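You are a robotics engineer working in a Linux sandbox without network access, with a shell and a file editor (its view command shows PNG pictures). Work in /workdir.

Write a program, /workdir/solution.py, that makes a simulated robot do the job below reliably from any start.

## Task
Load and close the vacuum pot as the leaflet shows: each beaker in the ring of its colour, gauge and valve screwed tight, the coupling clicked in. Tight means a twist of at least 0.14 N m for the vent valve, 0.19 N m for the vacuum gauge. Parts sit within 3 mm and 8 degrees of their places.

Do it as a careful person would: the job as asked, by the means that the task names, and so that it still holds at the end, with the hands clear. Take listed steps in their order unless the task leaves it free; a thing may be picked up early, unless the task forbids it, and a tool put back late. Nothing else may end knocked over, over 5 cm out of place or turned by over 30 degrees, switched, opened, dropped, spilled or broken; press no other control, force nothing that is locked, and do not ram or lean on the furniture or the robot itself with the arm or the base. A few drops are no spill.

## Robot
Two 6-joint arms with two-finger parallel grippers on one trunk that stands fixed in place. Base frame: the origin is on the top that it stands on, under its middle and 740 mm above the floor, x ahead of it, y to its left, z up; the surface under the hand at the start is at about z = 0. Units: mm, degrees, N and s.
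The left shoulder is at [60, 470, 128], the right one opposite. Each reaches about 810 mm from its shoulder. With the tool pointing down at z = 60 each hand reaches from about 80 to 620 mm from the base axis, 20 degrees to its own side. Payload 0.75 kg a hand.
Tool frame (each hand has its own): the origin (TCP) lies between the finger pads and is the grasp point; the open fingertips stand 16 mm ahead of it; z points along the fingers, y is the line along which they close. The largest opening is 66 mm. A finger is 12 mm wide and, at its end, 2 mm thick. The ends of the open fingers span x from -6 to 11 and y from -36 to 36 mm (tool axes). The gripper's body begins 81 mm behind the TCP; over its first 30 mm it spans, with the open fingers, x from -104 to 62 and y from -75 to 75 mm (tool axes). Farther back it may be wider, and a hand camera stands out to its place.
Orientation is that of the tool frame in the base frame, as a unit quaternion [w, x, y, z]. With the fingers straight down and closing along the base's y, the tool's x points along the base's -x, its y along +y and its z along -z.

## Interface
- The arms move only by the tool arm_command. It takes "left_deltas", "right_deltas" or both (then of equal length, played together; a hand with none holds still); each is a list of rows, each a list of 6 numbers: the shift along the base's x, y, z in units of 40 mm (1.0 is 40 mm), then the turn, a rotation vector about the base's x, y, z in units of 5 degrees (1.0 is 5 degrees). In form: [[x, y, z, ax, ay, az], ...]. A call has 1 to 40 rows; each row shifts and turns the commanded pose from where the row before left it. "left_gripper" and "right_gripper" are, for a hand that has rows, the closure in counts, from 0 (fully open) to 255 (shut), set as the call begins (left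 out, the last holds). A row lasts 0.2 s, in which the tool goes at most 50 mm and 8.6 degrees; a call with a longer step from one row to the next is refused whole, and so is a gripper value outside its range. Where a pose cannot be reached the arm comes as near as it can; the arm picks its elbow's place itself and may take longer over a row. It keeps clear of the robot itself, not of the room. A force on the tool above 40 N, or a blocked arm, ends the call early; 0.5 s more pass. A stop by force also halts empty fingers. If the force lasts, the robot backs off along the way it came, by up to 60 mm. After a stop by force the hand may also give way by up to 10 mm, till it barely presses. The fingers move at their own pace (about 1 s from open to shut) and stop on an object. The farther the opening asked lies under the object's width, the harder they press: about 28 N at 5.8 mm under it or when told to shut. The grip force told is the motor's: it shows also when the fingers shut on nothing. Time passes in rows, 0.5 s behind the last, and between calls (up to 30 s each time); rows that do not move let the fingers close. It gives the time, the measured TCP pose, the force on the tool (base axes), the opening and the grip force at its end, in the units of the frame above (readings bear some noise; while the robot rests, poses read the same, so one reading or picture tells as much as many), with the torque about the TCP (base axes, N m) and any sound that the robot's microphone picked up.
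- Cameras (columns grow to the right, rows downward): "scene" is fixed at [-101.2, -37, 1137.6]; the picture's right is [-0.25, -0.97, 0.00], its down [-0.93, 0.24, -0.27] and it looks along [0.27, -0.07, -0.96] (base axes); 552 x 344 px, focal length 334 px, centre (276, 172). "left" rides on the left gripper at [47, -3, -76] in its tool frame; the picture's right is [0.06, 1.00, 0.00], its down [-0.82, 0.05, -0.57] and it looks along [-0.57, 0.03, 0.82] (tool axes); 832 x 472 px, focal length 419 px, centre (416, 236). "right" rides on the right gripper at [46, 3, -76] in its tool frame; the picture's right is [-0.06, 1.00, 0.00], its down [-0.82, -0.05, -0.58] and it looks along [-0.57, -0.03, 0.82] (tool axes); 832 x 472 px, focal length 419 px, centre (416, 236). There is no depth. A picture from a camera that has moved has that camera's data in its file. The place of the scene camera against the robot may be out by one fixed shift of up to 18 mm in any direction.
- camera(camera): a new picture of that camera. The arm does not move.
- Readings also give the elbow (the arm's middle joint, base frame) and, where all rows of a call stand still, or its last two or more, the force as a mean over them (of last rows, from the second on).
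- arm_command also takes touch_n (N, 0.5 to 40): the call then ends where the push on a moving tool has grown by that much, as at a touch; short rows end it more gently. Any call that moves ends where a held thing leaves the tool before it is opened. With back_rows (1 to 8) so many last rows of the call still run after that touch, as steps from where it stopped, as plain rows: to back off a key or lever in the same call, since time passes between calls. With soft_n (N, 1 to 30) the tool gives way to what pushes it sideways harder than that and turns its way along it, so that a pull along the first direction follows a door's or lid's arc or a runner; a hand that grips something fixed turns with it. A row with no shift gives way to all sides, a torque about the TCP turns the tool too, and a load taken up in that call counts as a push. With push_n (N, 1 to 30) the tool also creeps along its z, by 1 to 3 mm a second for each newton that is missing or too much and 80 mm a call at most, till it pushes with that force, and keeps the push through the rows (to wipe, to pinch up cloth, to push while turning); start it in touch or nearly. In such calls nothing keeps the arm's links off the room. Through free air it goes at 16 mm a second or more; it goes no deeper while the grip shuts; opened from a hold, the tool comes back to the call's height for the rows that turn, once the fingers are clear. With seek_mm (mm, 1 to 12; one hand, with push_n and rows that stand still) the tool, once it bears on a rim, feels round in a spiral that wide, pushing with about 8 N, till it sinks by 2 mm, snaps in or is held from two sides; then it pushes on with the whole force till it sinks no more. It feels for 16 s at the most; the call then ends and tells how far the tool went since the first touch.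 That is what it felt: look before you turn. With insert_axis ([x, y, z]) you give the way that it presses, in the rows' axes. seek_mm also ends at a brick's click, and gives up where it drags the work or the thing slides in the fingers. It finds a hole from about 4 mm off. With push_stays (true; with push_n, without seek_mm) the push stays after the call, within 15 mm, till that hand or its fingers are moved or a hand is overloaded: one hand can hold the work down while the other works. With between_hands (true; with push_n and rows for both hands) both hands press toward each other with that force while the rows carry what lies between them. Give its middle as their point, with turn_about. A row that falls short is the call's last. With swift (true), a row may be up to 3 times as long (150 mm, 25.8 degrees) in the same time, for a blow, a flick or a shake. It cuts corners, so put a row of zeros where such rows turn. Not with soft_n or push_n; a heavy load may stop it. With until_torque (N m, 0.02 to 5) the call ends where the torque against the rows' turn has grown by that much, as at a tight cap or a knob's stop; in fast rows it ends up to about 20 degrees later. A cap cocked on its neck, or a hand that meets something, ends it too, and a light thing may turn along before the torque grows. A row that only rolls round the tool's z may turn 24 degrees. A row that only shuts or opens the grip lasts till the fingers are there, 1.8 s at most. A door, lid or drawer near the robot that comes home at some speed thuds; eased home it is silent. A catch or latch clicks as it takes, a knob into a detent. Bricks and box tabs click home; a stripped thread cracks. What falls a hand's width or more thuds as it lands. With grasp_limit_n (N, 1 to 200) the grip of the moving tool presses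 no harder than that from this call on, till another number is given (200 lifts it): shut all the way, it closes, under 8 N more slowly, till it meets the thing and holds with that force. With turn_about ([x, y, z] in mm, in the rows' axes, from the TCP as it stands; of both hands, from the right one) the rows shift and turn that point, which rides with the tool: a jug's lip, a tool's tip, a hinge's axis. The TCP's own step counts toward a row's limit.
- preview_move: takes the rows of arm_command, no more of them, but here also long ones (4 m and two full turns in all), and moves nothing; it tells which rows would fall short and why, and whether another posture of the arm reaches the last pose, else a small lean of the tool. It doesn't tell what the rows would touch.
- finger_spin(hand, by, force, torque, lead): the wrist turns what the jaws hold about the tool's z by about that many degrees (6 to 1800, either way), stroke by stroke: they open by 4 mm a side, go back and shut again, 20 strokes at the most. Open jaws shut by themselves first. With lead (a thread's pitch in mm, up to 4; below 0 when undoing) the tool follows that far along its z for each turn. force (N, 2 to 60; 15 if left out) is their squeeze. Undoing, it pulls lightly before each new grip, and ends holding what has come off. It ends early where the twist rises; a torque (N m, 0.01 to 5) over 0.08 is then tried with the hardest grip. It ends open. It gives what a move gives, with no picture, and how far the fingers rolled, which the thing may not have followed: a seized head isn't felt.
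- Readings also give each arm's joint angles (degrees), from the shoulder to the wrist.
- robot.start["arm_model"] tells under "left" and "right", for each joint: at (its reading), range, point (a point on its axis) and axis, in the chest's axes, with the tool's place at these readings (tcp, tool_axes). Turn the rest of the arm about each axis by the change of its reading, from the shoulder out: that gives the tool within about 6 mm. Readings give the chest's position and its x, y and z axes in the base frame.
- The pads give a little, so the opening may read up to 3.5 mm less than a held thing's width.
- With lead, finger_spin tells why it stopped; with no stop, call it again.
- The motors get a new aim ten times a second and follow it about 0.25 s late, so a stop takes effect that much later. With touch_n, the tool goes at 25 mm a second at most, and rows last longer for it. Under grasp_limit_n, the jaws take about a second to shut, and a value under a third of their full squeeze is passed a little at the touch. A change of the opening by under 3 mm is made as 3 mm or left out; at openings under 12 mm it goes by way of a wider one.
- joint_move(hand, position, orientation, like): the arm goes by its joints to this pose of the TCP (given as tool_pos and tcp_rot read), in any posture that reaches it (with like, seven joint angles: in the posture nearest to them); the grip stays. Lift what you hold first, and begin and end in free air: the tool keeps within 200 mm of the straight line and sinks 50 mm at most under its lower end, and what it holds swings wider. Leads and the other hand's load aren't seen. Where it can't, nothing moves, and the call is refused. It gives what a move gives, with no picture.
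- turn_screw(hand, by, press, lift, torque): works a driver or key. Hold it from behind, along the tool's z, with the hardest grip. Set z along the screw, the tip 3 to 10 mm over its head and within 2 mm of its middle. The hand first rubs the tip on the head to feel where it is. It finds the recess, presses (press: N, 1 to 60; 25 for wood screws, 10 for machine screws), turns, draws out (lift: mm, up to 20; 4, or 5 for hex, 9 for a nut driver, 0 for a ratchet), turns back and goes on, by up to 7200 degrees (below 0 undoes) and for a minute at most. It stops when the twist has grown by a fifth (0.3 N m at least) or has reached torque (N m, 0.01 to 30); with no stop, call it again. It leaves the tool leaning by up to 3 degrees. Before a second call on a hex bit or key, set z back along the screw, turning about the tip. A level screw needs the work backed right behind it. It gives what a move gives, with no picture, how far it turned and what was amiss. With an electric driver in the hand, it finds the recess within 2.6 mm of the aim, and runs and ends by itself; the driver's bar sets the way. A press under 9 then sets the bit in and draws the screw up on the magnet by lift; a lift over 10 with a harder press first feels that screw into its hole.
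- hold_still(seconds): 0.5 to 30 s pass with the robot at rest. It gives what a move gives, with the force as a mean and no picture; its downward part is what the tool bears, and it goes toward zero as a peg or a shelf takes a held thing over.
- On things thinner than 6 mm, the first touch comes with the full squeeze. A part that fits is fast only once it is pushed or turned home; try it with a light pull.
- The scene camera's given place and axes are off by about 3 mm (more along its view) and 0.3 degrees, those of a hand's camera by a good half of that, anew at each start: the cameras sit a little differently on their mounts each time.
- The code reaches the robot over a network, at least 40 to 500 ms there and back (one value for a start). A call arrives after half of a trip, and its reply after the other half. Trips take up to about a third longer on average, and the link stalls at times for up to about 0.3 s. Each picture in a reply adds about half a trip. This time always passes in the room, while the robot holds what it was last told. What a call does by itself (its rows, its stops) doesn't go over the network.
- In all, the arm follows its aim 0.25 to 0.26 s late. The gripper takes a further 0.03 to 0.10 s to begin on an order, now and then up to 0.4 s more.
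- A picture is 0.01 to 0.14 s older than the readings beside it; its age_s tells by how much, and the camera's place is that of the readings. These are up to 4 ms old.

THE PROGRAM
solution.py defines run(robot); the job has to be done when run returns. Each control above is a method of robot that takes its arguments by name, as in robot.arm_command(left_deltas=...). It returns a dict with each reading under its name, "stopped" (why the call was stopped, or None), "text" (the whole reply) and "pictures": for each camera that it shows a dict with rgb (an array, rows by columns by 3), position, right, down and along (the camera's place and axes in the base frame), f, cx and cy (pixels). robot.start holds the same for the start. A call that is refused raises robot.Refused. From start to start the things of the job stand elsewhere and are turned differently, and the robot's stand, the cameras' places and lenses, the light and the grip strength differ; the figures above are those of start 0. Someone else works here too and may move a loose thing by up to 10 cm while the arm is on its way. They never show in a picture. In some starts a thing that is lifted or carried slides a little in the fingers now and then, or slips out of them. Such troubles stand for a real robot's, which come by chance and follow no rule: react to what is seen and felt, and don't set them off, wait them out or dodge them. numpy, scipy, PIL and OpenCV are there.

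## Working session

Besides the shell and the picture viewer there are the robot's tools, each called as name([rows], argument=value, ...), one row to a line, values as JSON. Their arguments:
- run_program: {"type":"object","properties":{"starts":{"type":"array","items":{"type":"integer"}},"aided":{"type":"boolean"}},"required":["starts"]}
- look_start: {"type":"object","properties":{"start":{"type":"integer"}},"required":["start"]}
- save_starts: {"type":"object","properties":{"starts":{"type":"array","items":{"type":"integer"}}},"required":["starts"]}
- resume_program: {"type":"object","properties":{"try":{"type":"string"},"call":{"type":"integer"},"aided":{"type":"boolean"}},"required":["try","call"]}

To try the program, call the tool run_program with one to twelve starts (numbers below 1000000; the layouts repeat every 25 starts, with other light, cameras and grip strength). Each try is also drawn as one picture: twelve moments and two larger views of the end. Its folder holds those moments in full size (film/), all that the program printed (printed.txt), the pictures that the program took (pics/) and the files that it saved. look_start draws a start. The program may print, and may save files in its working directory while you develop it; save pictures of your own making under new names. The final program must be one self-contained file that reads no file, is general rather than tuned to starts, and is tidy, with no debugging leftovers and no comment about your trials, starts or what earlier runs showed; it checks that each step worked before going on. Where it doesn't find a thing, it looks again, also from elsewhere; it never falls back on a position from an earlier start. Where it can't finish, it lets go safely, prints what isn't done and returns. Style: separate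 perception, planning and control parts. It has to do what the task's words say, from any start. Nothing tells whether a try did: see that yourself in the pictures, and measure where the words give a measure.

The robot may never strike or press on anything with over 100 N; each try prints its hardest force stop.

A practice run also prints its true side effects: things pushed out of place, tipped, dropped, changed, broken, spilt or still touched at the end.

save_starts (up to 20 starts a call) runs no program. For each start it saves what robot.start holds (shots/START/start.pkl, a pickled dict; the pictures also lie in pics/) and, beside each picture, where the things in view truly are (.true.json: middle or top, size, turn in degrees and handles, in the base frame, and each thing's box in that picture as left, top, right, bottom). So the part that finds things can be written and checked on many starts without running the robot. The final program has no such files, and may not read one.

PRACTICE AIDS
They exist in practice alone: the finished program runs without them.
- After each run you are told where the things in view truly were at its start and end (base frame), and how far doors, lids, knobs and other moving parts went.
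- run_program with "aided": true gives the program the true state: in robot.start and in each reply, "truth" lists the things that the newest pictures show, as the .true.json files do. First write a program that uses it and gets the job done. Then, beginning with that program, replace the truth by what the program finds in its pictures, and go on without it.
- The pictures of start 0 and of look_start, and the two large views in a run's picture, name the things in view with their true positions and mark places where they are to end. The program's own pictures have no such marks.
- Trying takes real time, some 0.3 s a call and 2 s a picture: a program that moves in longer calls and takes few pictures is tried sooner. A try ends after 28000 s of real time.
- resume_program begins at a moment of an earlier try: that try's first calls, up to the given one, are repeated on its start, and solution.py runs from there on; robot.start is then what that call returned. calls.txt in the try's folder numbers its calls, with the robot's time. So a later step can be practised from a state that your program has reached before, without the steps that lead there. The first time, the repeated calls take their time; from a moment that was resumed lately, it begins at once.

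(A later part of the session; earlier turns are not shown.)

```bash
cd /workdir; cat src/30_control.py
```

```text
# --------------------------------------------------------------------------------------
# Control
# --------------------------------------------------------------------------------------

FULL_OPENING = 66.0
FIRM = 200.0


def read_joints(reply, side):
    """The six joint angles, refined by the more finely told TCP pose."""
    told = np.delete(np.array(reply[side + "_joint angles"], float), 2)
    w, x, y, z = reply[side + "_tcp_rot"]
    tool = pose(reply[side + "_tool_pos"], Rotation.from_quat([x, y, z, w]).as_matrix())
    nominal = forward(side, told)[0]
    weights = 1 / np.array([0.1, 0.1, 0.1, 0.06, 0.06, 0.06])
    slopes = weights[:, None] * jacobian(side, told, nominal[:3, 3])
    misfit = weights * pose_error(nominal, tool)
    return told + np.linalg.solve(slopes.T @ slopes + np.eye(6) / 0.04 ** 2, slopes.T @ misfit)


class Arm:
    """One arm, steered in true coordinates.

    Each joint sags under gravity and sticks within a dead band round its aim. The arm's
    aim is therefore set ahead of the wanted angles by the expected lag.
    """

    JUMP = np.array([0.08, 0.15, 0.12, 0.12, 0.13, 0.12])

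    def __init__(self, robot, side):
        self.robot = robot
        self.side = side
        self.calibration = Calibration(side)
        self.load = 0.0
        self.bias = np.zeros(6)
        self._read(robot.start)
        self.calibration.read_mount(self.joints, camera_pose(robot.start["pictures"][side]))
        self._take_aim()

    @property
    def tool(self):
        return self.calibration.tool(self.joints)

    @property
    def rolled(self):
        """How far the wrist is rolled clockwise, as seen from above."""
        return self.joints[5] * MIRROR[self.side]

    def _order(self, control, **arguments):
        try:
            reply = control(**arguments)
        except self.robot.Refused as refusal:
            raise Setback(f"the {self.side} arm refused a move: {refusal}") from refusal
        self._read(reply)
        return reply

    def _read(self, reply):
        self.joints = read_joints(reply, self.side)
        self.force = np.array(reply[self.side + "_ft_force"], float)
        self.twist = float(reply[self.side + "_ft_torque"][2])
        self.opening = float(reply[self.side + "_gripper_width"])
        self.squeeze = float(reply[self.side + "_finger_force"])
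        self.report = reply["text"]

    def _take_aim(self):
        """Give the arm a known aim at the place where it stands."""
        self.aim, self.drive = self.joints + self._lag(self.joints)[0], np.zeros(6)
        tool = forward(self.side, self.aim)[0]
        x, y, z, w = Rotation.from_matrix(tool[:3, :3]).as_quat()
        self._order(self.robot.joint_move, hand=self.side, position=tool[:3, 3].tolist(), orientation=[w, x, y, z])

    def _lag(self, joints):
        """Middle and half width of each joint's dead band."""
        tool, points, axes = forward(self.side, joints)
        masses = ((1, 0.79, 0.25 * points[1] + 0.75 * points[2]), (2, 0.74, 0.37 * points[2] + 0.63 * points[3]),
                  (5, 0.8, apply(tool, [15, 0, -115])), (5, self.load, tool[:3, 3]))
        lift, elbow = (sum(np.cross(centre - points[j], [0, 0, -9.81e-3 * mass]) @ axes[j]
                           for link, mass, centre in masses if link >= j) for j in (1, 2))
        middle = np.array([0, -0.185 * lift, -0.1 * elbow, 0, 0, 0]) + self.bias
        return middle, np.array([0.16, 0.55 + 0.055 * abs(lift), 0.42, 0.18, 0.22, 0.18])

    def _play(self, aims, opening=None, row_turn=8.3, **options):
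        """Play the joint aims as rows."""
        rows = []
        last = forward(self.side, self.aim)[0]
        for aim in aims:
            following = forward(self.side, aim)[0]
            step = pose_error(last, following)
            parts = int(max(np.linalg.norm(step[:3]) / 48, np.linalg.norm(step[3:]) / row_turn)) + 1
            rows += [(step / parts / [40, 40, 40, 5, 5, 5]).tolist()] * parts
            last = following
        if opening is not None:
            options[self.side + "_gripper"] = int(round(255 * (1 - np.clip(opening / FULL_OPENING, 0, 1))))
        for first in range(0, len(rows), 40):
            reply = self._order(self.robot.arm_command, **{self.side + "_deltas": rows[first:first + 40]}, **options)
            if reply["stopped"]:
                self.aim, self.drive = self.joints.copy(), np.zeros(6)
                raise Setback(f"the {self.side} arm was stopped: {reply['stopped']}")
            if "out of reach" in self.report:
                self._take_aim()
                raise Setback(f"the {self.side} arm fell short of its aim")
        self.aim = np.array(aims[-1])

    def _follow(self, path, free=True):
        """Lead the joints along a path, allowing for sag and dead bands."""
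        start, start_lag, start_drive = self.joints, self.aim - self.joints, self.drive
        start_middle = self._lag(start)[0]
        reached, drive, travel, aims = start.copy(), start_drive.copy(), np.zeros(6), []
        for joints in path:
            moving = np.abs(joints - reached) > 0.03
            drive[moving] = np.sign(joints - reached)[moving]
            travel[moving] += np.abs(joints - reached)[moving]
            reached[moving] = joints[moving]
            middle, half = self._lag(joints)
            near = start_lag + middle - start_middle + 0.7 * half * (drive - start_drive)
            share = 1 - np.exp(-(travel / 0.6) ** 2)
            aims.append(reached + share * (middle + drive * half) + (1 - share) * near)
        self._play(aims)
        stuck = (np.abs(self.joints - start) < 0.04) & (travel > 0.04)
        self.drive = drive * np.where(stuck, 0.7, 1.0)
        if free:
            self.bias[1:3] += (0.15 * share * np.clip(reached - self.joints, -0.6, 0.6))[1:3]
        if np.abs(self.joints - reached).max() > 6:
            raise Setback(f"the {self.side} arm did not get where it was sent")

    def snap(self):
        """A picture from the arm at rest, whose camera pose is also the best reading of the joints."""
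        if self.drive.any():
            self.relax()
        shot = self.robot.camera(camera=self.side)["pictures"][self.side]
        self.calibration.read_mount(self.joints, camera_pose(shot))
        self.joints = self.calibration.joints_behind(camera_pose(shot))
        return Picture(shot, self.calibration, self.opening)

    def reaches(self, goal):
        return within_range(self.calibration.joints(goal))

    def is_free(self, goal):
        """Whether the arm can get to a pose without meeting the robot itself."""
        if not self.reaches(goal):
            return False
        joints = self.calibration.joints(goal)
        middle, half = self._lag(joints)
        step = pose_error(forward(self.side, self.aim)[0], forward(self.side, joints + middle + half * np.sign(joints - self.joints))[0])
        reply = self.robot.preview_move(**{self.side + "_deltas": [(step / [40, 40, 40, 5, 5, 5]).tolist()]})
        return "fall short" not in reply["text"]

    def move(self, goal, speed=35.0, free=True):
        """Go to a pose in a straight line, easing in and out; `speed` is in mm a row."""
        if not self.reaches(goal):
            raise Setback(f"the {self.side} arm cannot reach {np.round(goal[:3, 3])}")
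        start, swing = self.tool[:3, 3], self.calibration.joints(goal) - self.joints
        rows = int(1.5 * max(np.linalg.norm(goal[:3, 3] - start), np.abs(swing).max() * 4.5) / speed) + 1
        phase = np.arange(1, rows + 1) / rows
        path = [self.calibration.joints(pose(start + (goal[:3, 3] - start) * part,
                                             self.calibration.tool(self.joints + swing * part)[:3, :3]))
                for part in phase ** 2 * (3 - 2 * phase)]
        self._follow(path, free)

    def nudge(self, goal, slack, point=(0, 0, 0), free=True):
        """A small move made with as few joints as will do, since each joint that moves adds its own jump.

        `slack` is what may be off: sideways and in height (mm), in tilt and in heading (degrees).
        """
        weights = 1 / np.array(slack, float)[[0, 0, 1, 2, 2, 3]]
        error = weights * pose_error(self.tool, goal, point)
        place = apply(forward(self.side, self.joints)[0], point)
        slopes = weights[:, None] * jacobian(self.side, self.joints, place)
        scatter = (self.JUMP * np.linalg.norm(slopes, axis=0)) ** 2
        options = []
        for used in itertools.product(*[(0.0, 1.0)] * 5, [float(abs(error[5]) > 0.5)]):
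            step = np.linalg.lstsq(slopes * used, error, rcond=None)[0]
            if np.abs(step).max() > 0.03:
                options.append((np.sum((error - slopes @ step) ** 2) + scatter @ used, step))
        if options:
            self._follow([self.joints + min(options, key=lambda option: option[0])[1]], free)

    def lifted(self, tool, height):
        """The pose raised to a height, and drawn in towards the shoulder as far as the arm's reach demands."""
        via = at_height(tool, max(height, tool[2, 3]))
        inward = -2 * direction(azimuth(self.side, via[:3, 3]))
        return next(filter(self.reaches, (shifted(via, inward * steps) for steps in range(25))), via)

    def is_near(self, goal):
        return np.linalg.norm((goal - self.tool)[:2, 3]) < 15 and abs(wrap(heading_of(goal) - heading_of(self.tool))) < 20

    def travel(self, goal, height, speed=35.0):
        """Rise to `height`, cross over and come down to a pose."""
        if not self.is_near(goal):
            for end in (self.tool, goal):
                if end[2, 3] < height - 5:
                    self.move(self.lifted(end, height), speed)
        self.move(goal, speed)

    def is_at(self, goal, slack, point=(0, 0, 0)):
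        error = pose_error(self.tool, goal, point)
        sizes = np.hypot(*error[:2]), abs(error[2]), np.hypot(*error[3:5]), abs(error[5])
        return bool(np.all(np.less(sizes, slack)))

    def settle(self, goal, slack, point=(0, 0, 0), tries=10):
        for _ in range(tries):
            if self.is_at(goal, slack, point):
                return
            self.nudge(goal, slack, point)

    def relax(self, rows=1, **options):
        """Put the aim in the middle of the dead bands, where the arm neither pushes nor creeps."""
        self._play([self.joints + self._lag(self.joints)[0]] * rows, **options)
        self.drive = np.zeros(6)

    def grip(self, opening, limit=FIRM):
        self.relax(1 if opening else 3, opening=opening, grasp_limit_n=limit)

    def above(self, goal, height):
        """The pose from which sinking by `height` leads to the goal."""
        joints = self.calibration.joints(goal)
        return self.calibration.tool(joints + np.eye(6)[1] * height / jacobian(self.side, joints, goal[:3, 3])[2, 1])

    def sink(self, depth, lead):
        """Feel downwards by the shoulder alone, until the tool is `depth` lower or trails its aim by `lead`."""
        middle, half = self._lag(self.joints)
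        aim, top = self.aim.copy(), self.tool[2, 3]
        aim[1] = self.joints[1] + middle[1] + 0.8 * half[1]
        mm_per_degree = -jacobian(self.side, self.joints, self.tool[:3, 3])[2, 1]
        trailing = -0.5 * half[1] * mm_per_degree
        while top - self.tool[2, 3] < depth and trailing < lead:
            before = self.tool[2, 3]
            aim = aim + np.eye(6)[1] * 1.3 / mm_per_degree
            self._play([aim])
            sunk = before - self.tool[2, 3]
            trailing = max(trailing + 1.3 - sunk, 0 if sunk > 0.6 else -np.inf)
        self.drive = np.eye(6)[1]

    def back_off(self, height):
        """Rise by the shoulder alone, which keeps the tool from scraping sideways."""
        self.relax()
        goal = self.tool[2, 3] + height
        for _ in range(3):
            if self.tool[2, 3] < goal - 1.5:
                self._follow([self.calibration.joints(self.above(self.tool, goal - self.tool[2, 3]))], free=False)

    def push_down(self, step):
        self._play([solve_joints(self.side, shifted(forward(self.side, self.aim)[0], [0, 0, -step]))])

    def roll(self, angle, sink=0.0):
        """Roll the wrist clockwise, as seen from above, while the aim sinks by `sink`."""
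        rows = int(abs(angle) / 22) + 1
        lowered = solve_joints(self.side, shifted(forward(self.side, self.aim)[0], [0, 0, -sink]))
        change = np.r_[(lowered - self.aim)[:5], angle * MIRROR[self.side]]
        self.drive[5] = np.sign(change[5])
        self._play([self.aim + change * (row + 1) / rows for row in range(rows)], row_turn=23.5)
```

```bash
cd /workdir; cat src/50_job.py
```

```text
# --------------------------------------------------------------------------------------
# The job
# --------------------------------------------------------------------------------------

class Job:
    """The leaflet's steps, each one checked by eye and done again if need be."""

    ATTEMPTS = 8
    PORT_TRIES = 8
    STANDING_DRIFTS = (variances(0.3, 0, 0, 0.2), variances(3, 0, 0, 3))
    HELD_DRIFTS = (in_grip(0.15, 0.05, 0.2, 0.2), in_grip(1.5, 0.3, 2, 1), in_grip(5, 0.5, 6, 4))

    def __init__(self, robot):
        self.arms = {side: Arm(robot, side) for side in SIDES}
        self.pot = Thing("pot", POT, 0.0)
        self.carrier = Thing("carrier", CARRIER, BOARD_TOP)
        self.lid = Thing("lid", LID, BOARD_TOP)
        self.ring = Thing("sealing ring", RING, BOARD_TOP)
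        self.beakers = [Thing(f"{colour} beaker", RED_BEAKER if colour == "red" else PLAIN_BEAKER, BOARD_TOP)
                        for colour, _ in SEATS]
        self.parts = [Carrier(self.carrier, self.pot, [0, 0, 8.3]),
                      *(Beaker(beaker, self.carrier, [*seat, 4.0]) for beaker, (_, seat) in zip(self.beakers, SEATS)),
                      Ring(self.ring, self.pot, [0, 0, 69.0]),
                      Lid(self.lid, self.pot, [0, 0, 68.0]),
                      Gauge(Thing("vacuum gauge", GAUGE, BOARD_TOP + 7), self.lid, 0.0),
                      Valve(Thing("vent valve", VALVE, BOARD_TOP + 7), self.lid, PORT_SPACING),
                      Coupling(Thing("hose coupling", COUPLING, BOARD_TOP + 3), self.lid, -PORT_SPACING)]
        self.scene = Scene([arm.calibration for arm in self.arms.values()],
                           [self.pot] + [part.thing for part in self.parts])

    # Looking

    def tour(self, arm, poses):
        """Pictures from each of the poses."""
        pictures = []
        for tool in poses:
            arm.travel(tool, TRAVEL_HEIGHT - 40, 45)
            pictures.append(arm.snap())
        return pictures

    def rest(self, arm):
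        if not arm.is_at(rest_pose(arm.side), (20, 20, 10, 10)):
            arm.travel(rest_pose(arm.side), TRAVEL_HEIGHT, 45)

    def other(self, arm):
        return self.arms["left" if arm.side == "right" else "right"]

    def survey(self):
        """Calibrate each arm on a large thing and find all things; looks round again while something is missing."""
        pictures = {side: [] for side in SIDES}
        anchors = {"left": self.carrier, "right": self.ring}
        calibrated = set()
        for turned in (0, 15, -15):
            for side, arm in self.arms.items():
                pictures[side] = self.tour(arm, survey_poses(arm, turned))
                self.rest(arm)
                if side not in calibrated:
                    anchors[side].place = pose([150, -250 * MIRROR[side], BOARD_TOP])
                    if self.scene.calibrate(anchors[side], pictures[side]):
                        calibrated.add(side)
                        self.scene.put(anchors[side], anchors[side].place, STANDING)
                        self.scene.discover(anchors[side], pictures[side][-4:], 5)
            if len(calibrated) == len(SIDES):
                self.discover_all(pictures)
                for roughness in (3, 1):
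                    self.scene.reconcile(pictures["left"] + pictures["right"], roughness)
                if all(thing.known for thing in self.scene.things) and self.tell_white_from_grey(pictures["right"] + pictures["left"]):
                    return
        raise Setback("not found: " + ", ".join(thing.name for thing in self.scene.things if not thing.known))

    def discover_all(self, pictures):
        """Search each half of the table, first for the things with most to show."""
        for thing in sorted(self.scene.things, key=lambda thing: thing.shape is PLAIN_BEAKER):
            for side in SIDES if thing is self.lid else SIDES[::-1]:
                if not thing.known:
                    middle = [150, 0 if thing is self.pot else -250 * MIRROR[side], thing.foot_z]
                    self.scene.put(thing, pose(middle), STANDING)
                    thing.known = self.scene.discover(thing, pictures[side], SEARCH_REACH)

    def tell_white_from_grey(self, pictures):
        white, grey = (beaker for beaker in self.beakers if beaker.shape is PLAIN_BEAKER)
        gaps = np.array([self.scene.resin_brightness(white, picture) - self.scene.resin_brightness(grey, picture)
                         for picture in pictures])
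        gaps = gaps[np.isfinite(gaps)]
        if len(gaps) and np.median(gaps) < 0:
            places = white.place, grey.place
            self.scene.put(white, places[1], STANDING)
            self.scene.put(grey, places[0], STANDING)
        return len(gaps) > 0

    def find_again(self, thing):
        """Look from several sides for a thing that is no longer where it was. The closed pot is known by its lid."""
        landmark = self.lid if thing is self.pot and self.lid.base else thing
        before = upright(thing.pose, thing.position[2])
        arm = self.arms["left" if thing.position[1] > 0 else "right"]
        if any(other.holder is arm for other in self.scene.things):
            arm = self.other(arm)
        self.rest(self.other(arm))
        arm.grip(FULL_OPENING)
        for count, reach in ((3, 115), (len(SURVEY), SEARCH_REACH)):
            pictures = self.tour(arm, poses_showing(arm, before[:3, 3], count))
            for height in dict.fromkeys([before[2, 3], thing.foot_z]):
                self.scene.put(thing, at_height(before, height), variances(2, 4, 0.05, 2))
                thing.known = (self.scene.discover(landmark, pictures, reach)
                               and self.scene.track([landmark], pictures, self.STANDING_DRIFTS))
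                if thing.known:
                    return
        raise Setback(f"the {thing.name} is nowhere to be seen")

    def look(self, arms, *things):
        """Bring the places of the things up to date; it is a setback if one of them does not show."""
        pictures = [arm.snap() for arm in arms]
        for thing in things:
            members = thing.stack if thing in self.seated else [thing]
            if not self.scene.track(members, pictures, self.HELD_DRIFTS if thing.holder else self.STANDING_DRIFTS):
                members[-1].known = thing.holder is not None
                raise Setback(f"the {thing.name} is not where it was")

    @property
    def seated(self):
        return [self.pot] + [part.thing for part in self.parts if part.placed]

    # Handling

    def grasp_for(self, part, arm):
        """The best grasp that the arm can take, as a pose against the part's position."""
        neighbours = [thing for thing in self.scene.things
                      if thing.known and thing is not part.thing and thing.shape.radius < 30]
        for tool in part.grasps(arm.side, neighbours):
            if arm.is_free(tool):
                return shifted(tool, -part.thing.position)
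        raise Setback(f"the {part.thing.name} is out of reach")

    def pick(self, part, arm):
        """Come down on a part, looking all the way, grip it and lift it."""
        thing = part.thing
        arm.grip(FULL_OPENING)
        above = part.grasps(arm.side, [])[0]
        arm.travel(shifted(above, [0, 0, 100]), TRAVEL_HEIGHT)
        self.look([arm], thing)
        grasp = self.grasp_for(part, arm)
        arm.move(shifted(grasp, thing.position + [0, 0, 45]))
        self.look([arm], thing)
        arm.grip(part.opening)
        arm.settle(shifted(grasp, thing.position + [0, 0, 45]), (1.5, 4, 1, 2))
        arm.move(shifted(grasp, thing.position), 15)
        self.look([arm], thing)
        arm.settle(shifted(grasp, thing.position), (0.7, 1.0, 0.8, 2), tries=6)
        self.take(part, arm, part.grip_force)
        arm.load, part.picked_at = part.weight, arm.tool
        arm.move(shifted(arm.tool, [0, 0, 30]), 8)
        self.scene.loosen(thing, part.sagging)

    def take(self, part, arm, force):
        arm.grip(0, force)
        if abs(arm.opening - part.width) > 3.5:
            opening = arm.opening
            arm.grip(part.opening)
            raise Setback(f"the fingers stopped at {opening} mm, which is not the {part.thing.name}")
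        self.scene.put(part.thing, inverse(arm.tool) @ part.thing.pose, part.unsteady, arm)

    def let_go(self, part, arm, spread):
        arm.load = 0.0
        self.scene.put(part.thing, inverse(part.base.pose) @ part.thing.pose, spread, base=part.base)
        arm.grip(part.release_opening or part.opening)

    def line_up(self, part, arms, lift, heading, drop=0.0, offset=(0, 0, 0)):
        """Hold the part, as the cameras see it, so that sinking by `drop` brings it to `lift` over its seat."""
        arm, thing = arms[0], part.thing

        def goal():
            return arm.above(part.holding_pose(arm, shifted(part.target(lift), offset), heading), drop)

        if not arm.is_near(goal()):
            height = self.carrying_height(part, arm)
            arm.travel(arm.lifted(goal(), height), height, 25)
            self.look(arms, thing, part.base)
        if not arm.is_at(goal(), (3, 3, 2, 8), thing.place[:3, 3]):
            arm.move(goal(), 12)
        for _ in range(6):
            self.look(arms, thing, part.base)
            if arm.is_at(goal(), np.multiply(part.slack, 1.4), thing.place[:3, 3]):
                return
            arm.settle(goal(), part.slack, thing.place[:3, 3], tries=16)

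    def carrying_height(self, part, arm):
        """The TCP's height at which the held part clears what stands in and on the pot."""
        top = max(thing.position[2] + thing.shape.height for thing in self.seated)
        return top + 22 + (arm.tool[2, 3] - part.thing.position[2])

    def heading_for(self, part, arm):
        for heading in part.headings(arm.side):
            if arm.reaches(part.holding_pose(arm, part.target(15), heading)):
                return heading
        raise Setback(f"the place for the {part.thing.name} is out of reach")

    def set_down(self, part, arms):
        """Lower a part onto its seat and let it go there."""
        arm, thing = arms[0], part.thing
        heading = self.heading_for(part, arm)
        for lift in part.stages:
            self.line_up(part, arms, lift, heading)
        goal = arm.above(part.holding_pose(arm, part.target(), heading), 4)
        arm.move(goal, 6, free=False)
        self.look(arms, thing)
        if part.misplacement()[0] < 9 and part.misplacement()[1] < 4:
            arm.settle(arm.above(part.holding_pose(arm, part.target(), heading), 4), part.slack, thing.place[:3, 3], 4)
            arm.sink(thing.position[2] - part.target()[2, 3] + 0.5, 2.5)
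        distance, angle = part.misplacement()
        if distance > part.tolerance + 0.7 or angle > 4:
            raise Setback(f"the {thing.name} is caught {distance:.1f} mm and {angle:.1f} degrees from its seat")
        self.let_go(part, arm, variances(1.0, 1.5, 0.8, 1.0))

    def insert(self, part, arm):
        """Bring a fitting's foot into its port, feeling round the place that the camera shows."""
        heading, search = self.heading_for(part, arm), PortSearch()
        for _ in range(self.PORT_TRIES):
            self.line_up(part, [arm], part.depth, heading, 5.0, search.aim())
            arm.sink(part.entered + 3 - part.insertion(), 3.0)
            if part.insertion() > part.entered:
                self.look([arm], part.thing)
                if part.insertion() > part.entered:
                    return
            search.missed(part.thing.position - part.target()[:3, 3])
            arm.back_off(5.0 + part.insertion())
        raise Setback(f"the {part.thing.name} does not enter its port")

    def screw_in(self, part, arm):
        """Run a fitting in with a light grip, which spares the lid, and tighten it with a firm one."""
        for _ in range(12):
            if part.thing.holder is None:
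                self.regrip(part, arm)
            stroke = part.STROKE / 2 - arm.rolled
            last = part.turned + stroke > part.TURN - 60
            self.take(part, arm, FIRM if last else part.running_force)
            arm.move(shifted(arm.tool, [0, 0, -3]), free=False)
            if last:
                part.fastened = self.tighten(part, arm)
            else:
                arm.roll(stroke, part.PITCH * stroke / 360)
                if not part.started:
                    self.check_thread(part, arm, stroke)
                part.turned += stroke
            self.let_go(part, arm, variances(0.7, 1.0, 0.5, 0.1))
            if part.fastened:
                return
            arm.roll(-part.STROKE / 2 - arm.rolled)
        raise Setback(f"the {part.thing.name} does not come tight")

    def check_thread(self, part, arm, stroke):
        """The first stroke must have drawn the fitting in; if not, it is undone before the fingers let go."""
        self.scene.loosen(part.thing, part.unsteady)
        self.look([arm], part.thing)
        if part.insertion() < part.entered + 1.2:
            arm.roll(-stroke - 10)
            self.take(part, arm, FIRM)
            raise Setback(f"the thread of the {part.thing.name} does not take")

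    def regrip(self, part, arm):
        """Bring the open fingers round a fitting that stands in its port."""
        self.look([arm], part.thing)
        point = part.target(part.grip_height + part.PITCH * max(part.TURN - part.turned, 0) / 360)[:3, 3]
        point[:2] = part.grip_point()[:2]
        goal = tool_pose(point, part.stroke_start(arm.side))
        if not arm.is_at(goal, (3, 4, 2, 8)):
            arm.travel(goal, TRAVEL_HEIGHT, 12)
        arm.settle(goal, (0.6, 2.0, 0.8, 8))

    def tighten(self, part, arm):
        """Turn on in small steps until the twist has grown well over what counts as tight."""
        free = max(part.TURN - part.turned - 60, 0)
        if free:
            arm.roll(free, part.PITCH * free / 360)
        part.turned += free
        while part.tightness() < 1.45 and arm.rolled < part.STROKE / 2 + 5:
            step = 2.0 if part.tightness() > 0.4 else 4.0
            arm.roll(step, part.PITCH * step / 360)
            part.turned += step
            part.twists.append(arm.twist)
        return part.tightness() >= 1.45

    def click_in(self, part, arm):
        for _ in range(18):
            arm.push_down(2.0)
            if "snap" in arm.report:
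                part.fastened = True
                self.let_go(part, arm, variances(0.7, 1.0, 0.5, 0.1))
                return
            if arm.force[2] > 36:
                break
        raise Setback(f"the {part.thing.name} does not click in")

    def inspect(self, part, arms):
        """Draw back and see whether the part sits where it should."""
        arm, thing = arms[0], part.thing
        arm.move(arm.lifted(arm.tool, arm.tool[2, 3] + 35), 12)
        arm.grip(FULL_OPENING)
        self.look(arms, thing, part.base)
        distance, angle = part.misplacement()
        if distance > part.tolerance or angle > 5:
            raise Setback(f"the {thing.name} is {distance:.1f} mm and {angle:.1f} degrees from its seat")
        self.scene.put(thing, upright(thing.place, part.seat[2, 3]), variances(0.5, 0.15, 0.05, 0.4), base=part.base)
        part.placed = True

    # The steps

    def attempt(self, part):
        for thing in (self.pot, part.thing):
            if not thing.known:
                self.find_again(thing)
        arm = part.arm = part.arm or self.arms["left" if part.thing.position[1] > 0 else "right"]
        arms = [arm, self.other(arm)] if part.watched else [arm]
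        if part.watched:
            arms[1].grip(FULL_OPENING)
            arms[1].travel(watch_pose(arms[1].side, self.pot), TRAVEL_HEIGHT)
        else:
            self.rest(self.other(arm))
        if not part.started:
            if part.thing.holder is None:
                self.pick(part, arm)
            if isinstance(part, Fitting):
                self.insert(part, arm)
            else:
                self.set_down(part, arms)
        if isinstance(part, Threaded) and not part.fastened:
            self.screw_in(part, arm)
        if isinstance(part, Coupling) and not part.fastened:
            self.click_in(part, arm)
        self.inspect(part, arms)

    def recover(self, part):
        """After a setback: notice what has left the fingers and get the hand clear."""
        arm = part.arm
        if part.thing.holder and arm.opening < part.width - 3.5:
            self.let_go(part, arm, STANDING)
            part.thing.known = False
        if arm and not (part.thing.holder and part.started) and arm.tool[2, 3] < TRAVEL_HEIGHT - 30:
            arm.back_off(12)

    def fit(self, part):
        for _ in range(self.ATTEMPTS):
            try:
                return self.attempt(part)
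            except Setback as setback:
                print(f"Setback: {setback}.")
                with contextlib.suppress(Setback):
                    self.recover(part)
        raise Setback(f"the {part.thing.name} could not be fitted")

    def put_back(self, part):
        """Set a part that is still in the hand down where it came from, unless it stands in its port."""
        arm = part.arm
        with contextlib.suppress(Setback):
            if not part.started:
                above = arm.above(part.picked_at, 8)
                arm.travel(above, self.carrying_height(part, arm), 20)
                arm.settle(above, part.slack)
                arm.sink(10, 3.0)
        self.let_go(part, arm, STANDING)

    def withdraw(self):
        """Leave both hands empty and clear of the work."""
        for part in self.parts:
            with contextlib.suppress(Setback):
                if part.thing.holder:
                    self.put_back(part)
        for arm in sorted(self.arms.values(), key=lambda arm: abs(arm.tool[1, 3]), reverse=True):
            with contextlib.suppress(Setback):
                self.rest(arm)

    def run(self):
        self.survey()
        for part in self.parts:
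            self.fit(part)


def run(robot):
    job = Job(robot)
    try:
        job.run()
        print("The vacuum pot is loaded and closed.")
    except (Setback, np.linalg.LinAlgError) as failure:
        print(f"Giving up: {failure}. Not done:", ", ".join(part.thing.name for part in job.parts if not part.placed))
    job.withdraw()
```

```bash
cd /workdir; cat src/40_plan.py
```

```text
# --------------------------------------------------------------------------------------
# Planning: views, grasps and seats
# --------------------------------------------------------------------------------------

TRAVEL_HEIGHT = 195.0

# Views that cover the right arm's half of the table: target, heading, pitch, distance. The left arm's are mirrored.
SURVEY = [((150, -280, 10), -90, 0, 300), ((170, -280, 10), -40, 15, 280), ((150, -260, 10), 0, -10, 330),
          ((150, -240, 10), 60, -20, 330), ((190, -20, 40), 70, -10, 290), ((190, -20, 40), 120, -5, 260),
          ((120, -240, 10), 135, 0, 300), ((120, -260, 10), 190, -10, 320)]


def view_pose(arm, target, heading, pitch, distance):
    """The tool pose at which the camera looks at a target from a distance."""
    tool = tool_pose([0, 0, 0], heading, pitch)
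    camera = tool @ arm.calibration.camera_in_tool()
    return shifted(tool, target - apply(camera, [0, 0, distance]))


def survey_poses(arm, turned=0.0):
    sign = MIRROR[arm.side]
    views = (view_pose(arm, np.multiply(target, [1, sign, 1]), sign * (heading + turned), pitch, distance)
             for target, heading, pitch, distance in SURVEY)
    return list(filter(arm.reaches, views))


def poses_showing(arm, position, count):
    """Those survey poses, in their order, that have a position nearest to the middle of the picture."""
    def off_centre(tool):
        seen = apply(inverse(tool @ arm.calibration.camera_in_tool()), position)
        return np.arctan2(np.hypot(seen[0] / 1.5, seen[1]), seen[2])

    poses = survey_poses(arm)
    return [poses[index] for index in sorted(np.argsort([off_centre(tool) for tool in poses])[:count])]


def rest_pose(side):
    return tool_pose([230, -330 * MIRROR[side], 250], 30 * MIRROR[side])


def watch_pose(side, pot):
    """From where a free hand looks on, clear of the other hand at work over the pot."""
    return tool_pose(pot.position + [-15, -220 * MIRROR[side], 145], 86 * MIRROR[side], 30)


def finger_room(tool, opening, neighbours):
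    """How near the open fingers come to other things."""
    fingers = apply(tool, [[0, sign * (opening / 2 + 6), 0] for sign in (1, -1)])[:, :2]
    return min((np.linalg.norm(fingers - other.position[:2], axis=1).min() - other.shape.radius
                for other in neighbours), default=np.inf)


class Part:
    """A thing, how it is gripped and where the leaflet wants it: at `seat` in the frame of the thing `base`.

    The TCP grips `grip_height` over the part's foot, where the part is `width` wide. On its way down to
    the seat the part is lined up at each of the `stages`, which are heights over the seat.
    """

    grip_height = width = opening = 0.0
    release_opening = None
    grip_force = FIRM
    weight = 0.0
    stages = ()
    watched = False
    slack = (0.8, 2.0, 1.0, 8.0)
    tolerance = 2.8
    unsteady = in_grip(0.8, 0.8, 1.5, 2.0)
    sagging = in_grip(1.2, 0.2, 1.5, 0.5)

    def __init__(self, thing, base, seat):
        self.thing, self.base, self.seat = thing, base, pose(seat)
        self.arm = self.picked_at = None
        self.placed = self.fastened = False
        self.turned = 0.0

    @property
    def started(self):
        """Whether it is too far in to be taken out again."""
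        return self.fastened or self.turned > 0

    def target(self, lift=0.0):
        return shifted(self.base.pose @ self.seat, [0, 0, lift])

    def misplacement(self):
        """How far the part is from its seat, in mm, and in degrees of tilt or, if that matters, of turn."""
        offset = offset_between(self.target(), self.thing.pose)
        return np.linalg.norm(offset[:3]), np.linalg.norm(offset[3:] * [1, 1, self.thing.shape.keyed])

    def grip_point(self):
        return apply(self.thing.pose, [0, 0, self.grip_height])

    def grasps(self, side, neighbours):
        """Tool poses for gripping the part, the best first."""
        middle = azimuth(side, self.thing.position)
        tools = [tool_pose(self.grip_point(), middle + turned * MIRROR[side]) for turned in (0, -20, 20, -40, 40, -60, 60, -80, 80)]
        return sorted(tools, key=lambda tool: -min(finger_room(tool, self.opening, neighbours), 15))

    def headings(self, side):
        """Headings for the hand that puts a round part down, the best first."""
        return [azimuth(side, self.target()[:3, 3])]

    def holding_pose(self, arm, place, heading):
        """The tool pose that has the held part at `place`; a round part is turned to give the tool a heading."""
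        tool = place @ inverse(self.thing.place)
        if self.thing.shape.keyed:
            return tool
        return place @ pose([0, 0, 0], about_z(heading - heading_of(tool))) @ inverse(self.thing.place)


class Carrier(Part):
    grip_height, width, opening, weight = 46.0, 15.0, 40.0, 0.1
    stages = (80.0, 44.0)
    watched = True
    slack = (0.6, 2.0, 0.8, 0.5)

    def grasps(self, side, neighbours):
        """The post is gripped so that the hand looks away from its shoulder once the notch is at the rib."""
        heading = azimuth(side, self.base.position) + yaw_of(self.thing.pose) - yaw_of(self.target())
        return [tool_pose(self.grip_point(), heading + turned * MIRROR[side]) for turned in (20, 0, 45, -45, 90, -90)]


class Beaker(Part):
    grip_height, width, opening, release_opening, grip_force, weight = 48.0, 36.5, 54.0, 48.0, 15.0, 0.05
    stages = (72.0, 19.0)

    def headings(self, side):
        """The fingers close across the line to the carrier's post, where they have most room."""
        outward = bearing(self.target()[:3, 3] - self.base.position)
        return sorted((outward, outward + 180), key=lambda heading: abs(wrap(heading - super(Beaker, self).headings(side)[0])))


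class Ring(Part):
    grip_height, width, opening, release_opening, weight = 21.0, 8.8, 30.0, 20.0, 0.06
    stages = (30.0, 11.0)
    watched = True
    slack = (0.7, 2.0, 0.7, 8.0)
    unsteady = in_grip(1.0, 0.8, 3.0, 4.0)

    def grasps(self, side, neighbours):
        """By its wall, on the side away from the robot."""
        return [tool_pose(self.grip_point() + 87 * direction((heading - 90) * MIRROR[side]), heading * MIRROR[side])
                for heading in (90, 60, 30, 0)]

    def headings(self, side):
        return [heading * MIRROR[side] for heading in (90, 60, 30, 0)]


class Lid(Part):
    grip_height, width, opening, weight = 44.0, 21.9, 44.0, 0.4
    stages = (30.0, 17.0)
    watched = True
    slack = (0.7, 2.0, 0.7, 1.0)

    def grasps(self, side, neighbours):
        return [tool_pose(self.grip_point(), yaw_of(self.thing.pose) + 90 * MIRROR[side])]


class Fitting(Part):
    """It goes into a port of the lid, `depth` deep when home; deeper than `entered` it no longer stands on the rim."""

    depth = entered = 0.0
    slack = (0.35, 2.0, 1.0, 8.0)
    unsteady = in_grip(0.4, 0.5, 1.2, 0.1)
    sagging = in_grip(0.2, 0.1, 0.5, 0.1)

    def __init__(self, thing, lid, port):
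        super().__init__(thing, lid, [0, port, LID.height - self.depth])

    def insertion(self):
        """How deep its foot is in the port."""
        return self.target(self.depth)[2, 3] - self.thing.position[2]


class PortSearch:
    """Where to try a fitting next, as an offset from the place at which the camera shows its port."""

    PLAY = 0.9

    def __init__(self):
        self.spots = grid(steps_within(3, 0.25), steps_within(3, 0.25), 0)
        self.chances = np.exp(-np.linalg.norm(self.spots, axis=1) / 0.6)
        self.swerves = [np.zeros(3)]

    def _near(self, offset):
        return np.hypot(*(self.spots - offset)[:, :2].T) < self.PLAY

    def aim(self):
        """The likeliest spot, less what the arm tends to swerve on its way down."""
        return max(self.spots, key=lambda spot: self.chances[self._near(spot)].sum()) - np.mean(self.swerves, axis=0)

    def missed(self, landing):
        self.swerves.append((landing - self.aim()) * [1, 1, 0])
        self.chances[self._near(landing)] *= 0.2


class Threaded(Fitting):
    """It is screwed in by TURN degrees, in strokes that make use of the wrist's range."""

    PITCH, TURN, STROKE = 1.5, 1440.0, 320.0
    depth, entered = 10.0, 1.2
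    running_force = tight = 0.0

    def __init__(self, thing, lid, port):
        super().__init__(thing, lid, port)
        self.twists = []

    def tightness(self):
        """The last twists felt, beyond the friction of the first ones, as a multiple of what counts as tight."""
        if len(self.twists) < 2:
            return 0.0
        friction = np.median(self.twists[:5]) if len(self.twists) > 4 else 0.15
        return (np.mean(self.twists[-2:]) - min(friction, 0.15)) / self.tight

    def stroke_start(self, side):
        """The heading from which the wrist can turn a whole stroke."""
        return azimuth(side, self.target()[:3, 3]) + self.STROKE / 2

    def headings(self, side):
        """Looking across the lid's bar, the camera sees the ports on both sides of the fingers."""
        return [yaw_of(self.base.pose) + 180, self.stroke_start(side)]


class Gauge(Threaded):
    grip_height, width, opening, release_opening, weight = 37.0, 44.7, 66.0, 57.0, 0.08
    running_force, tight = 6.0, 0.19


class Valve(Threaded):
    grip_height, width, opening, release_opening, weight = 38.0, 24.5, 44.0, 36.0, 0.04
    running_force, tight = 11.0, 0.14


class Coupling(Fitting):
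    grip_height, width, opening, weight = 32.5, 16.5, 32.0, 0.03
    depth, entered = 14.0, 2.5

    def grasps(self, side, neighbours):
        """Close to the shoulder the hand has to lean outwards and grip with the near edge of its pads."""
        outward = azimuth(side, self.thing.position)
        return [tool_pose(self.grip_point() + offset * direction(outward), outward - 10 * MIRROR[side], -15)
                for offset in (4, 5.5, 7, 8.5)]

    def headings(self, side):
        return [super().headings(side)[0] + turned * MIRROR[side] for turned in (10, -10)]
```

```bash
cd /workdir; cat src/25_scene.py
```

```text
# --------------------------------------------------------------------------------------
# Perception: where the things are
# --------------------------------------------------------------------------------------

def motions(offsets):
    """Poses of shifts and rotation vectors, six numbers each."""
    offsets = np.asarray(offsets, float)
    result = np.tile(np.eye(4), offsets.shape[:-1] + (1, 1))
    result[..., :3, :3] = Rotation.from_rotvec(np.radians(offsets[..., 3:])).as_matrix()
    result[..., :3, 3] = offsets[..., :3]
    return result


def offset_between(first, second):
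    return pose_error(np.eye(4), inverse(first) @ second)


def variances(sideways, height, tilt, yaw):
    return np.diag(np.square([sideways, sideways, height, tilt, tilt, yaw], dtype=float))


def in_grip(along_pads, across_pads, swing, twist):
    """Covariance, in the tool's frame, of a thing that slides, swings and twists between the pads."""
    return np.diag(np.square([0.6 * along_pads, across_pads, along_pads, 0.25 * swing, swing, twist], dtype=float))


def carried(place):
    """How small motions of a frame show as motions of something fixed to it at `place`."""
    back = place[:3, :3].T
    return np.block([[back, back @ np.radians(np.cross(place[:3, 3], np.eye(3)))], [np.zeros((3, 3)), back]])


SEARCH_REACH = 190.0
STANDING = variances(2, 0.1, 0.05, 2)
MISLAID = variances(30, 0.1, 0.05, 30)


def grid(*axes):
    return np.array(np.meshgrid(*axes, indexing="ij"), float).reshape(len(axes), -1).T


def steps_within(reach, step):
    count = int(np.ceil(reach / step))
    return np.arange(-count, count + 1) * step


def upright(place, z):
    return pose([place[0, 3], place[1, 3], z], about_z(yaw_of(place)))


class Thing:
    """Something on the table. Its `place` is given against the tool of the arm that holds it (`holder`), or
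    against the thing that it has been put on (`base`), or else in the base frame."""

    def __init__(self, name, shape, foot_z):
        self.name, self.shape, self.foot_z = name, shape, foot_z
        self.place = pose([0, 0, foot_z])
        self.holder = self.base = None
        self.known = False

    @property
    def pose(self):
        if self.holder:
            return self.holder.tool @ self.place
        return self.base.pose @ self.place if self.base else self.place

    @property
    def stack(self):
        """The thing itself and all that it rests on."""
        return [self] + (self.base.stack if self.base else [])

    @property
    def position(self):
        return self.pose[:3, 3]

    def seen_from(self, picture):
        """Its pose in a picture's camera frame."""
        if self.holder and self.holder.calibration is picture.calibration:
            return inverse(picture.calibration.camera_in_tool()) @ self.place
        return inverse(picture.camera) @ self.pose

    def pixel_size(self, picture):
        """How many mm a pixel spans at its top."""
        return np.linalg.norm(apply(self.seen_from(picture), [0, 0, self.shape.height])) / picture.focal


class Sighting:
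    """A shape fitted to the edges of one picture.

    `seen` is its pose in the camera's frame; an offset d from there has the log likelihood
    pull.d - d.information.d / 2. `support` is the share of its edges in view that the picture bears out.
    """

    def __init__(self, picture, outline, start, prior, window):
        self.picture, self.seen = picture, start
        self.information, self.pull = np.zeros((6, 6)), np.zeros(6)
        self.support = self.count = 0
        points, tangents, numbers = outline
        stiffness = np.linalg.inv(prior)
        for width in np.r_[np.geomspace(window, 2.0, 2 + int(window / 2)), 2.0]:
            shown = picture.shows(apply(self.seen, points))
            if shown.sum() < 12:
                self.support = 0
                return
            self._refine(points[shown], tangents[shown], numbers[shown], width, start, stiffness)

    def _refine(self, points, tangents, numbers, window, start, stiffness):
        """One robust step. Each edge has an offset of its own, for errors of the model and for blur."""
        picture, rotation = self.picture, self.seen[:3, :3]
        placed = apply(self.seen, points)
        normals = picture.normals(placed, tangents @ rotation.T)
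        misfit, quality = picture.edges_near(picture.project(placed), normals, window)
        scale = picture.focal / placed[:, 2:]
        outward = scale * np.c_[normals, -(normals * placed[:, :2]).sum(axis=1) / placed[:, 2]] @ rotation
        own = numbers[:, None] == np.unique(numbers)
        slopes = np.c_[outward, np.radians(np.cross(points, outward)), own]
        restraint = np.diag(np.r_[np.zeros(6), 1 / (0.25 ** 2 + (0.12 * (scale.T @ own)[0] / own.sum(axis=0)) ** 2)])
        prior = np.pad(stiffness, (0, own.shape[1]))
        drift = np.pad(offset_between(start, self.seen), (0, own.shape[1]))
        noise, step = window / 4, np.zeros(slopes.shape[1])
        for _ in range(4):
            weights = quality / (noise ** 2 + (misfit - slopes @ step) ** 2)
            normal = slopes.T @ (weights[:, None] * slopes) + restraint
            step = np.linalg.solve(normal + prior, slopes.T @ (weights * misfit) - prior @ drift)
        self.seen = self.seen @ motions(step[:6])
        self.information = normal[:6, :6] - normal[:6, 6:] @ np.linalg.solve(normal[6:, 6:], normal[6:, :6])
        self.pull = stiffness @ (drift + step)[:6]
        self.count = len(points)
        self.support = float(np.mean((quality > 0) & (np.abs(misfit - slopes @ step) < 0.8)))
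        self.detail = numbers, misfit - slopes[:, :6] @ step[:6], quality, scale[:, 0], picture.project(placed), normals


class Scene:
    """A Kalman filter over the errors of both arms and the places of all things."""

    GATE = 30.0
    NOISE = variances(0.15, 0.25, 0.15, 0.15)

    def __init__(self, calibrations, things):
        self.calibrations, self.things = list(calibrations), list(things)
        sizes = [len(Calibration.SPREAD)] * len(self.calibrations) + [6] * len(self.things)
        self.slots = {member: slice(end - size, end)
                      for member, size, end in zip(self.calibrations + self.things, sizes, np.cumsum(sizes))}
        self.covariance = np.zeros((sum(sizes), sum(sizes)))
        self.dice = np.random.default_rng(0)
        for calibration in self.calibrations:
            self.forget(calibration, np.diag(Calibration.SPREAD ** 2))

    def forget(self, member, covariance):
        """Keep the estimate of an arm's errors or of a thing's place, but start its uncertainty afresh."""
        slot = self.slots[member]
        self.covariance[slot, :] = self.covariance[:, slot] = 0
        self.covariance[slot, slot] = covariance

    def loosen(self, thing, covariance):
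        """Allow for a motion of a thing: in its own frame or, if it is held, in the tool's."""
        frame = carried(thing.place) if thing.holder else np.eye(6)
        self.covariance[self.slots[thing], self.slots[thing]] += frame @ covariance @ frame.T

    def put(self, thing, place, covariance, holder=None, base=None):
        thing.place, thing.holder, thing.base, thing.known = place, holder, base, True
        self.forget(thing, 0)
        self.loosen(thing, covariance)

    def slopes(self, thing, picture):
        """How the thing's pose in a picture depends on the state."""
        seen = thing.seen_from(picture)
        slopes = np.zeros((6, len(self.covariance)))
        for member in thing.stack:
            slopes[:, self.slots[member]] = carried(inverse(member.pose) @ thing.pose)
        for calibration in {picture.calibration, thing.holder.calibration if thing.holder else picture.calibration}:
            for index, errors in enumerate(np.eye(len(Calibration.SPREAD)) * 1e-3):
                calibration.errors += errors
                slopes[:, self.slots[calibration].start + index] = offset_between(seen, thing.seen_from(picture)) / 1e-3
                calibration.errors -= errors
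        return slopes

    def uncertainty(self, thing, picture):
        slopes = self.slopes(thing, picture)
        return slopes @ self.covariance @ slopes.T + self.NOISE

    def fuse(self, thing, sighting, roughness=1.0):
        """Take a sighting in, unless it is too surprising; returns how surprising it is."""
        slopes = self.slopes(thing, sighting.picture)
        shared = self.covariance @ slopes.T
        expected = slopes @ shared + self.NOISE * roughness ** 2
        information = sighting.information
        predicted = offset_between(sighting.seen, thing.seen_from(sighting.picture))
        gain = np.linalg.inv(np.eye(6) + information @ expected)
        force = gain @ (sighting.pull - information @ predicted)
        final = predicted + expected @ force
        surprise = final @ information @ final - 2 * sighting.pull @ final + force @ expected @ force
        if surprise < self.GATE:
            change = shared @ force
            self.covariance -= shared @ gain @ information @ shared.T
            self.covariance = (self.covariance + self.covariance.T) / 2
            for calibration in self.calibrations:
                calibration.errors += change[self.slots[calibration]]
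            for other in self.things:
                other.place = other.place @ motions(change[self.slots[other]])
        return surprise

    def hidden(self, thing, seen, points, picture):
        """Which points of a thing, at the pose `seen`, lie behind itself or another thing."""
        hidden = thing.shape.hides(points, inverse(seen)[:3, 3])
        for other in self.things:
            if other.known and other is not thing:
                to_other = inverse(other.seen_from(picture))
                hidden |= other.shape.hides(apply(to_other @ seen, points), to_other[:3, 3])
        return hidden

    def fit(self, thing, picture, seen, prior, window):
        points, tangents, numbers = thing.shape.outline(inverse(seen)[:3, 3])
        open_view = ~self.hidden(thing, seen, points, picture)
        if open_view.sum() < 12:
            open_view[:] = False
        return Sighting(picture, (points[open_view], tangents[open_view], numbers[open_view]), seen, prior, window)

    def match(self, thing, picture, poses, blur):
        """How well the picture's edges and colours go with the thing at each of many poses in the camera's frame."""
        shape, middle = thing.shape, poses[len(poses) // 2]
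        points, tangents = shape.sketch
        kept = ~shape.hides(points, inverse(middle)[:3, 3])
        rotations = poses[:, :3, :3].transpose(0, 2, 1).astype(np.float32)
        origins = poses[:, None, :3, 3].astype(np.float32)
        placed = points[kept].astype(np.float32) @ rotations + origins
        normals = picture.normals(placed, tangents[kept].astype(np.float32) @ rotations)
        field = sample(picture.map("edges", blur), picture.project(placed))
        scores = np.mean(field[..., 0] * (normals[..., 0] ** 2 - normals[..., 1] ** 2)
                         + field[..., 1] * 2 * normals[..., 0] * normals[..., 1], axis=1)
        for colour, patch in shape.patches:
            pixels = picture.project(patch.astype(np.float32) @ rotations + origins)
            scores += 0.6 / len(shape.patches) * sample(picture.map(colour, blur), pixels).mean(axis=1)
        return scores

    def search(self, thing, pictures, reach, turning=0.0):
        """The offsets from its place, within `reach` and `turning`, at which the thing matches the pictures best."""
        views = [(picture, thing.seen_from(picture)) for picture in pictures]
        pixel = min(thing.pixel_size(picture) for picture in pictures)
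        deviations = np.sqrt(np.diag(self.uncertainty(thing, pictures[0])))
        rise, tilt = deviations[2], deviations[3:5].max()
        rises = [0.0] if rise * thing.shape.radius < 500 * pixel ** 2 else [-1.3 * rise, 0.0, 1.3 * rise]

        def scores(offsets, step):
            blur, poses = float(np.ceil(1.1 * step / pixel)) / 2, motions(offsets)
            return sum(self.match(thing, picture, seen @ poses, blur) for picture, seen in views)

        def refine(peak):
            for scale in (1.0, 0.7, 0.45, 0.3):
                fineness = max(scale * step, 2 * pixel)
                if thing.shape.keyed and scale in (1.0, 0.45):
                    near = grid(*peak[:5], steps_within(turning, fineness))
                    peak = near[np.argmax(scores(near, fineness))]
                ray = inverse(views[0][1] @ motions(peak))[:3, 3]
                draws = scale * self.dice.normal(size=(150, 6)) * [step / 2, step / 2, rise, tilt, tilt, step * thing.shape.keyed]
                draws[:, :2] += draws[:, 2:3] * np.clip(ray[:2] / ray[2], -2, 2)
                near = peak + np.vstack([np.zeros(6), draws])
                rated = scores(near, fineness)
                peak = near[np.argmax(rated)]
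            return rated.max(), peak

        step = max(4 * pixel, reach / (50 if thing.shape.radius < 50 else 32))
        offsets = grid(steps_within(reach, step), steps_within(reach, step), rises, 0, 0, 0)
        offsets = offsets[self.is_vacant(thing, apply(thing.pose, offsets[:, :3]))]
        coarse, found = scores(offsets, step) if len(offsets) else np.zeros(1), []
        least = max(0.6 * coarse.max(), 0.02)
        while len(found) < 5 and coarse.max() > least:
            peak = offsets[np.argmax(coarse)]
            coarse[np.hypot(*(offsets - peak)[:, :2].T) < 2.5 * step] = -np.inf
            found.append(refine(peak))
        found.sort(key=lambda candidate: -candidate[0])
        return [peak for score, peak in found if score >= 0.8 * found[0][0]]

    def search_grip(self, thing, picture, spread):
        """The offsets, drawn from the uncertainty of a held thing's place, at which it matches the picture best."""
        seen, root = thing.seen_from(picture), np.linalg.cholesky(spread)

        def ranked(centre, scale, count, blur):
            offsets = centre + scale * self.dice.normal(size=(count, 6)) @ root.T
            return offsets[np.argsort(-self.match(thing, picture, seen @ motions(offsets), blur))]

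        peaks = ranked(np.zeros(6), 1.2, 3000, 3.0)[:16:2]
        for scale, blur in ((0.3, 2.0), (0.15, 1.5), (0.07, 1.0)):
            peaks = [ranked(peak, scale, 120, blur)[0] for peak in peaks]
        return [np.zeros(6)] + peaks

    def is_vacant(self, thing, positions):
        """Whether no other thing of a like size is known to stand at each of the positions."""
        vacant = np.ones(len(positions), bool)
        for other in self.things:
            if other.known and other is not thing and max(other.shape.radius, thing.shape.radius) < 30:
                apart = positions - other.position
                vacant &= (np.hypot(apart[:, 0], apart[:, 1]) > other.shape.radius) | (np.abs(apart[:, 2]) > 30)
        return vacant

    def sight(self, thing, picture, reach=0.0, turning=0.0):
        """Fit the thing where it is expected, or within `reach` of there; None if it does not show."""
        seen, spread = thing.seen_from(picture), self.uncertainty(thing, picture)
        pixel = thing.pixel_size(picture)
        deviations = np.sqrt(np.diag(spread))
        reach, turning = max(reach, 3 * deviations[:2].max()), max(turning, min(3 * deviations[5], 180))
        blur = np.hypot(0.5 * deviations[2], thing.shape.radius * np.radians(deviations[3:5].max())) / pixel
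        if thing.holder and max(reach, 3 * deviations[2]) > 6 * pixel:
            offsets = self.search_grip(thing, picture, spread)
        elif reach > 3 * pixel and not thing.holder:
            offsets = self.search(thing, [picture], reach, turning)
        else:
            offsets = [np.zeros(6)]
        support, share = (0.55, 0.15) if reach > 6 else (0.42, 0.05)
        prior = spread + variances(3 * pixel, 0.1, 0.1, 1.5)
        windows = [3.5] if blur < 1.5 else [3.5, 7.0]
        fits = [self.fit(thing, picture, seen @ motions(offset), prior, window) for offset in offsets for window in windows]
        fits = [fit for fit in fits if fit.support > support and fit.count >= max(20, share * thing.shape.size)]
        return max(fits, key=lambda fit: fit.support * fit.count ** 0.5, default=None)

    def observe(self, thing, picture):
        """Refine a known thing's place, and the arm's errors, by a picture; returns whether it showed there."""
        sighting = self.sight(thing, picture)
        return sighting is not None and self.fuse(thing, sighting) < self.GATE

    def track(self, things, pictures, drifts):
        """Observe things that rest on one another, allowing ever more drift; returns whether any of them showed."""
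        covariance = self.covariance.copy()
        for drift in drifts:
            for thing in things:
                self.loosen(thing, drift)
            if any([self.observe(thing, picture) for thing in things for picture in pictures]):
                return True
        self.covariance = covariance
        return False

    def calibrate(self, anchor, pictures):
        """A first estimate of an arm's errors from one large thing, which may be moved between two pictures."""
        calibration, height = pictures[0].calibration, anchor.place[2, 3]
        sightings = []
        for picture in pictures:
            sighting = self.sight(anchor, picture, SEARCH_REACH, 40 if sightings else 180)
            if sighting and sighting.support > 0.6:
                sightings.append(sighting)
                anchor.place = upright(picture.camera @ sighting.seen, height)
        if len(sightings) < 4:
            return False

        def explain(moved_at):
            calibration.errors[:] = 0
            for roughness in (20, 6, 4):
                self.forget(calibration, np.diag(Calibration.SPREAD ** 2))
                cost = 8.0 if moved_at else 0.0
                for number, sighting in enumerate(sightings):
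                    if number in (0, moved_at):
                        self.put(anchor, upright(sighting.picture.camera @ sighting.seen, height), MISLAID)
                    cost += min(self.fuse(anchor, sighting, roughness), self.GATE)
            return cost + np.sum((calibration.errors / Calibration.SPREAD) ** 2)

        explain(min(range(len(sightings)), key=explain))
        return True

    def discover(self, thing, pictures, reach):
        """Look for a standing thing, with all that it rests on, within `reach` of its place in several pictures at once."""
        bottom, origin = thing.stack[-1], thing.pose
        place = bottom.place
        for offset in self.search(thing, pictures, reach, 180):
            bottom.place = upright(origin @ motions(offset) @ inverse(origin) @ place, place[2, 3])
            if any(self.sight(thing, picture) for picture in pictures):
                return True
        bottom.place = place
        return False

    def reconcile(self, pictures, roughness):
        """Estimate everything afresh from pictures of standing things, starting from what is known so far."""
        things = [thing for thing in self.things if thing.known]
        sightings = [(thing, self.sight(thing, picture)) for picture in pictures for thing in things]
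        sightings = sorted((pair for pair in sightings if pair[1]), key=lambda pair: -pair[1].support * pair[1].count)
        for calibration in self.calibrations:
            self.forget(calibration, np.diag(Calibration.SPREAD ** 2))
        for thing in things:
            self.put(thing, upright(thing.place, thing.foot_z), MISLAID)
        for thing, sighting in sightings:
            self.fuse(thing, sighting, roughness)

    def resin_brightness(self, beaker, picture):
        """Log brightness of the resin in a beaker, leaving out glare; NaN where it does not show."""
        seen = beaker.seen_from(picture)
        shown = picture.shows(apply(seen, RESIN)) & ~self.hidden(beaker, seen, RESIN + [0, 0, 0.5], picture)
        if shown.mean() < 0.5:
            return np.nan
        return np.percentile(sample(picture.tones(), picture.project(apply(seen, RESIN[shown]))[None])[0, :, 2], 30)
```

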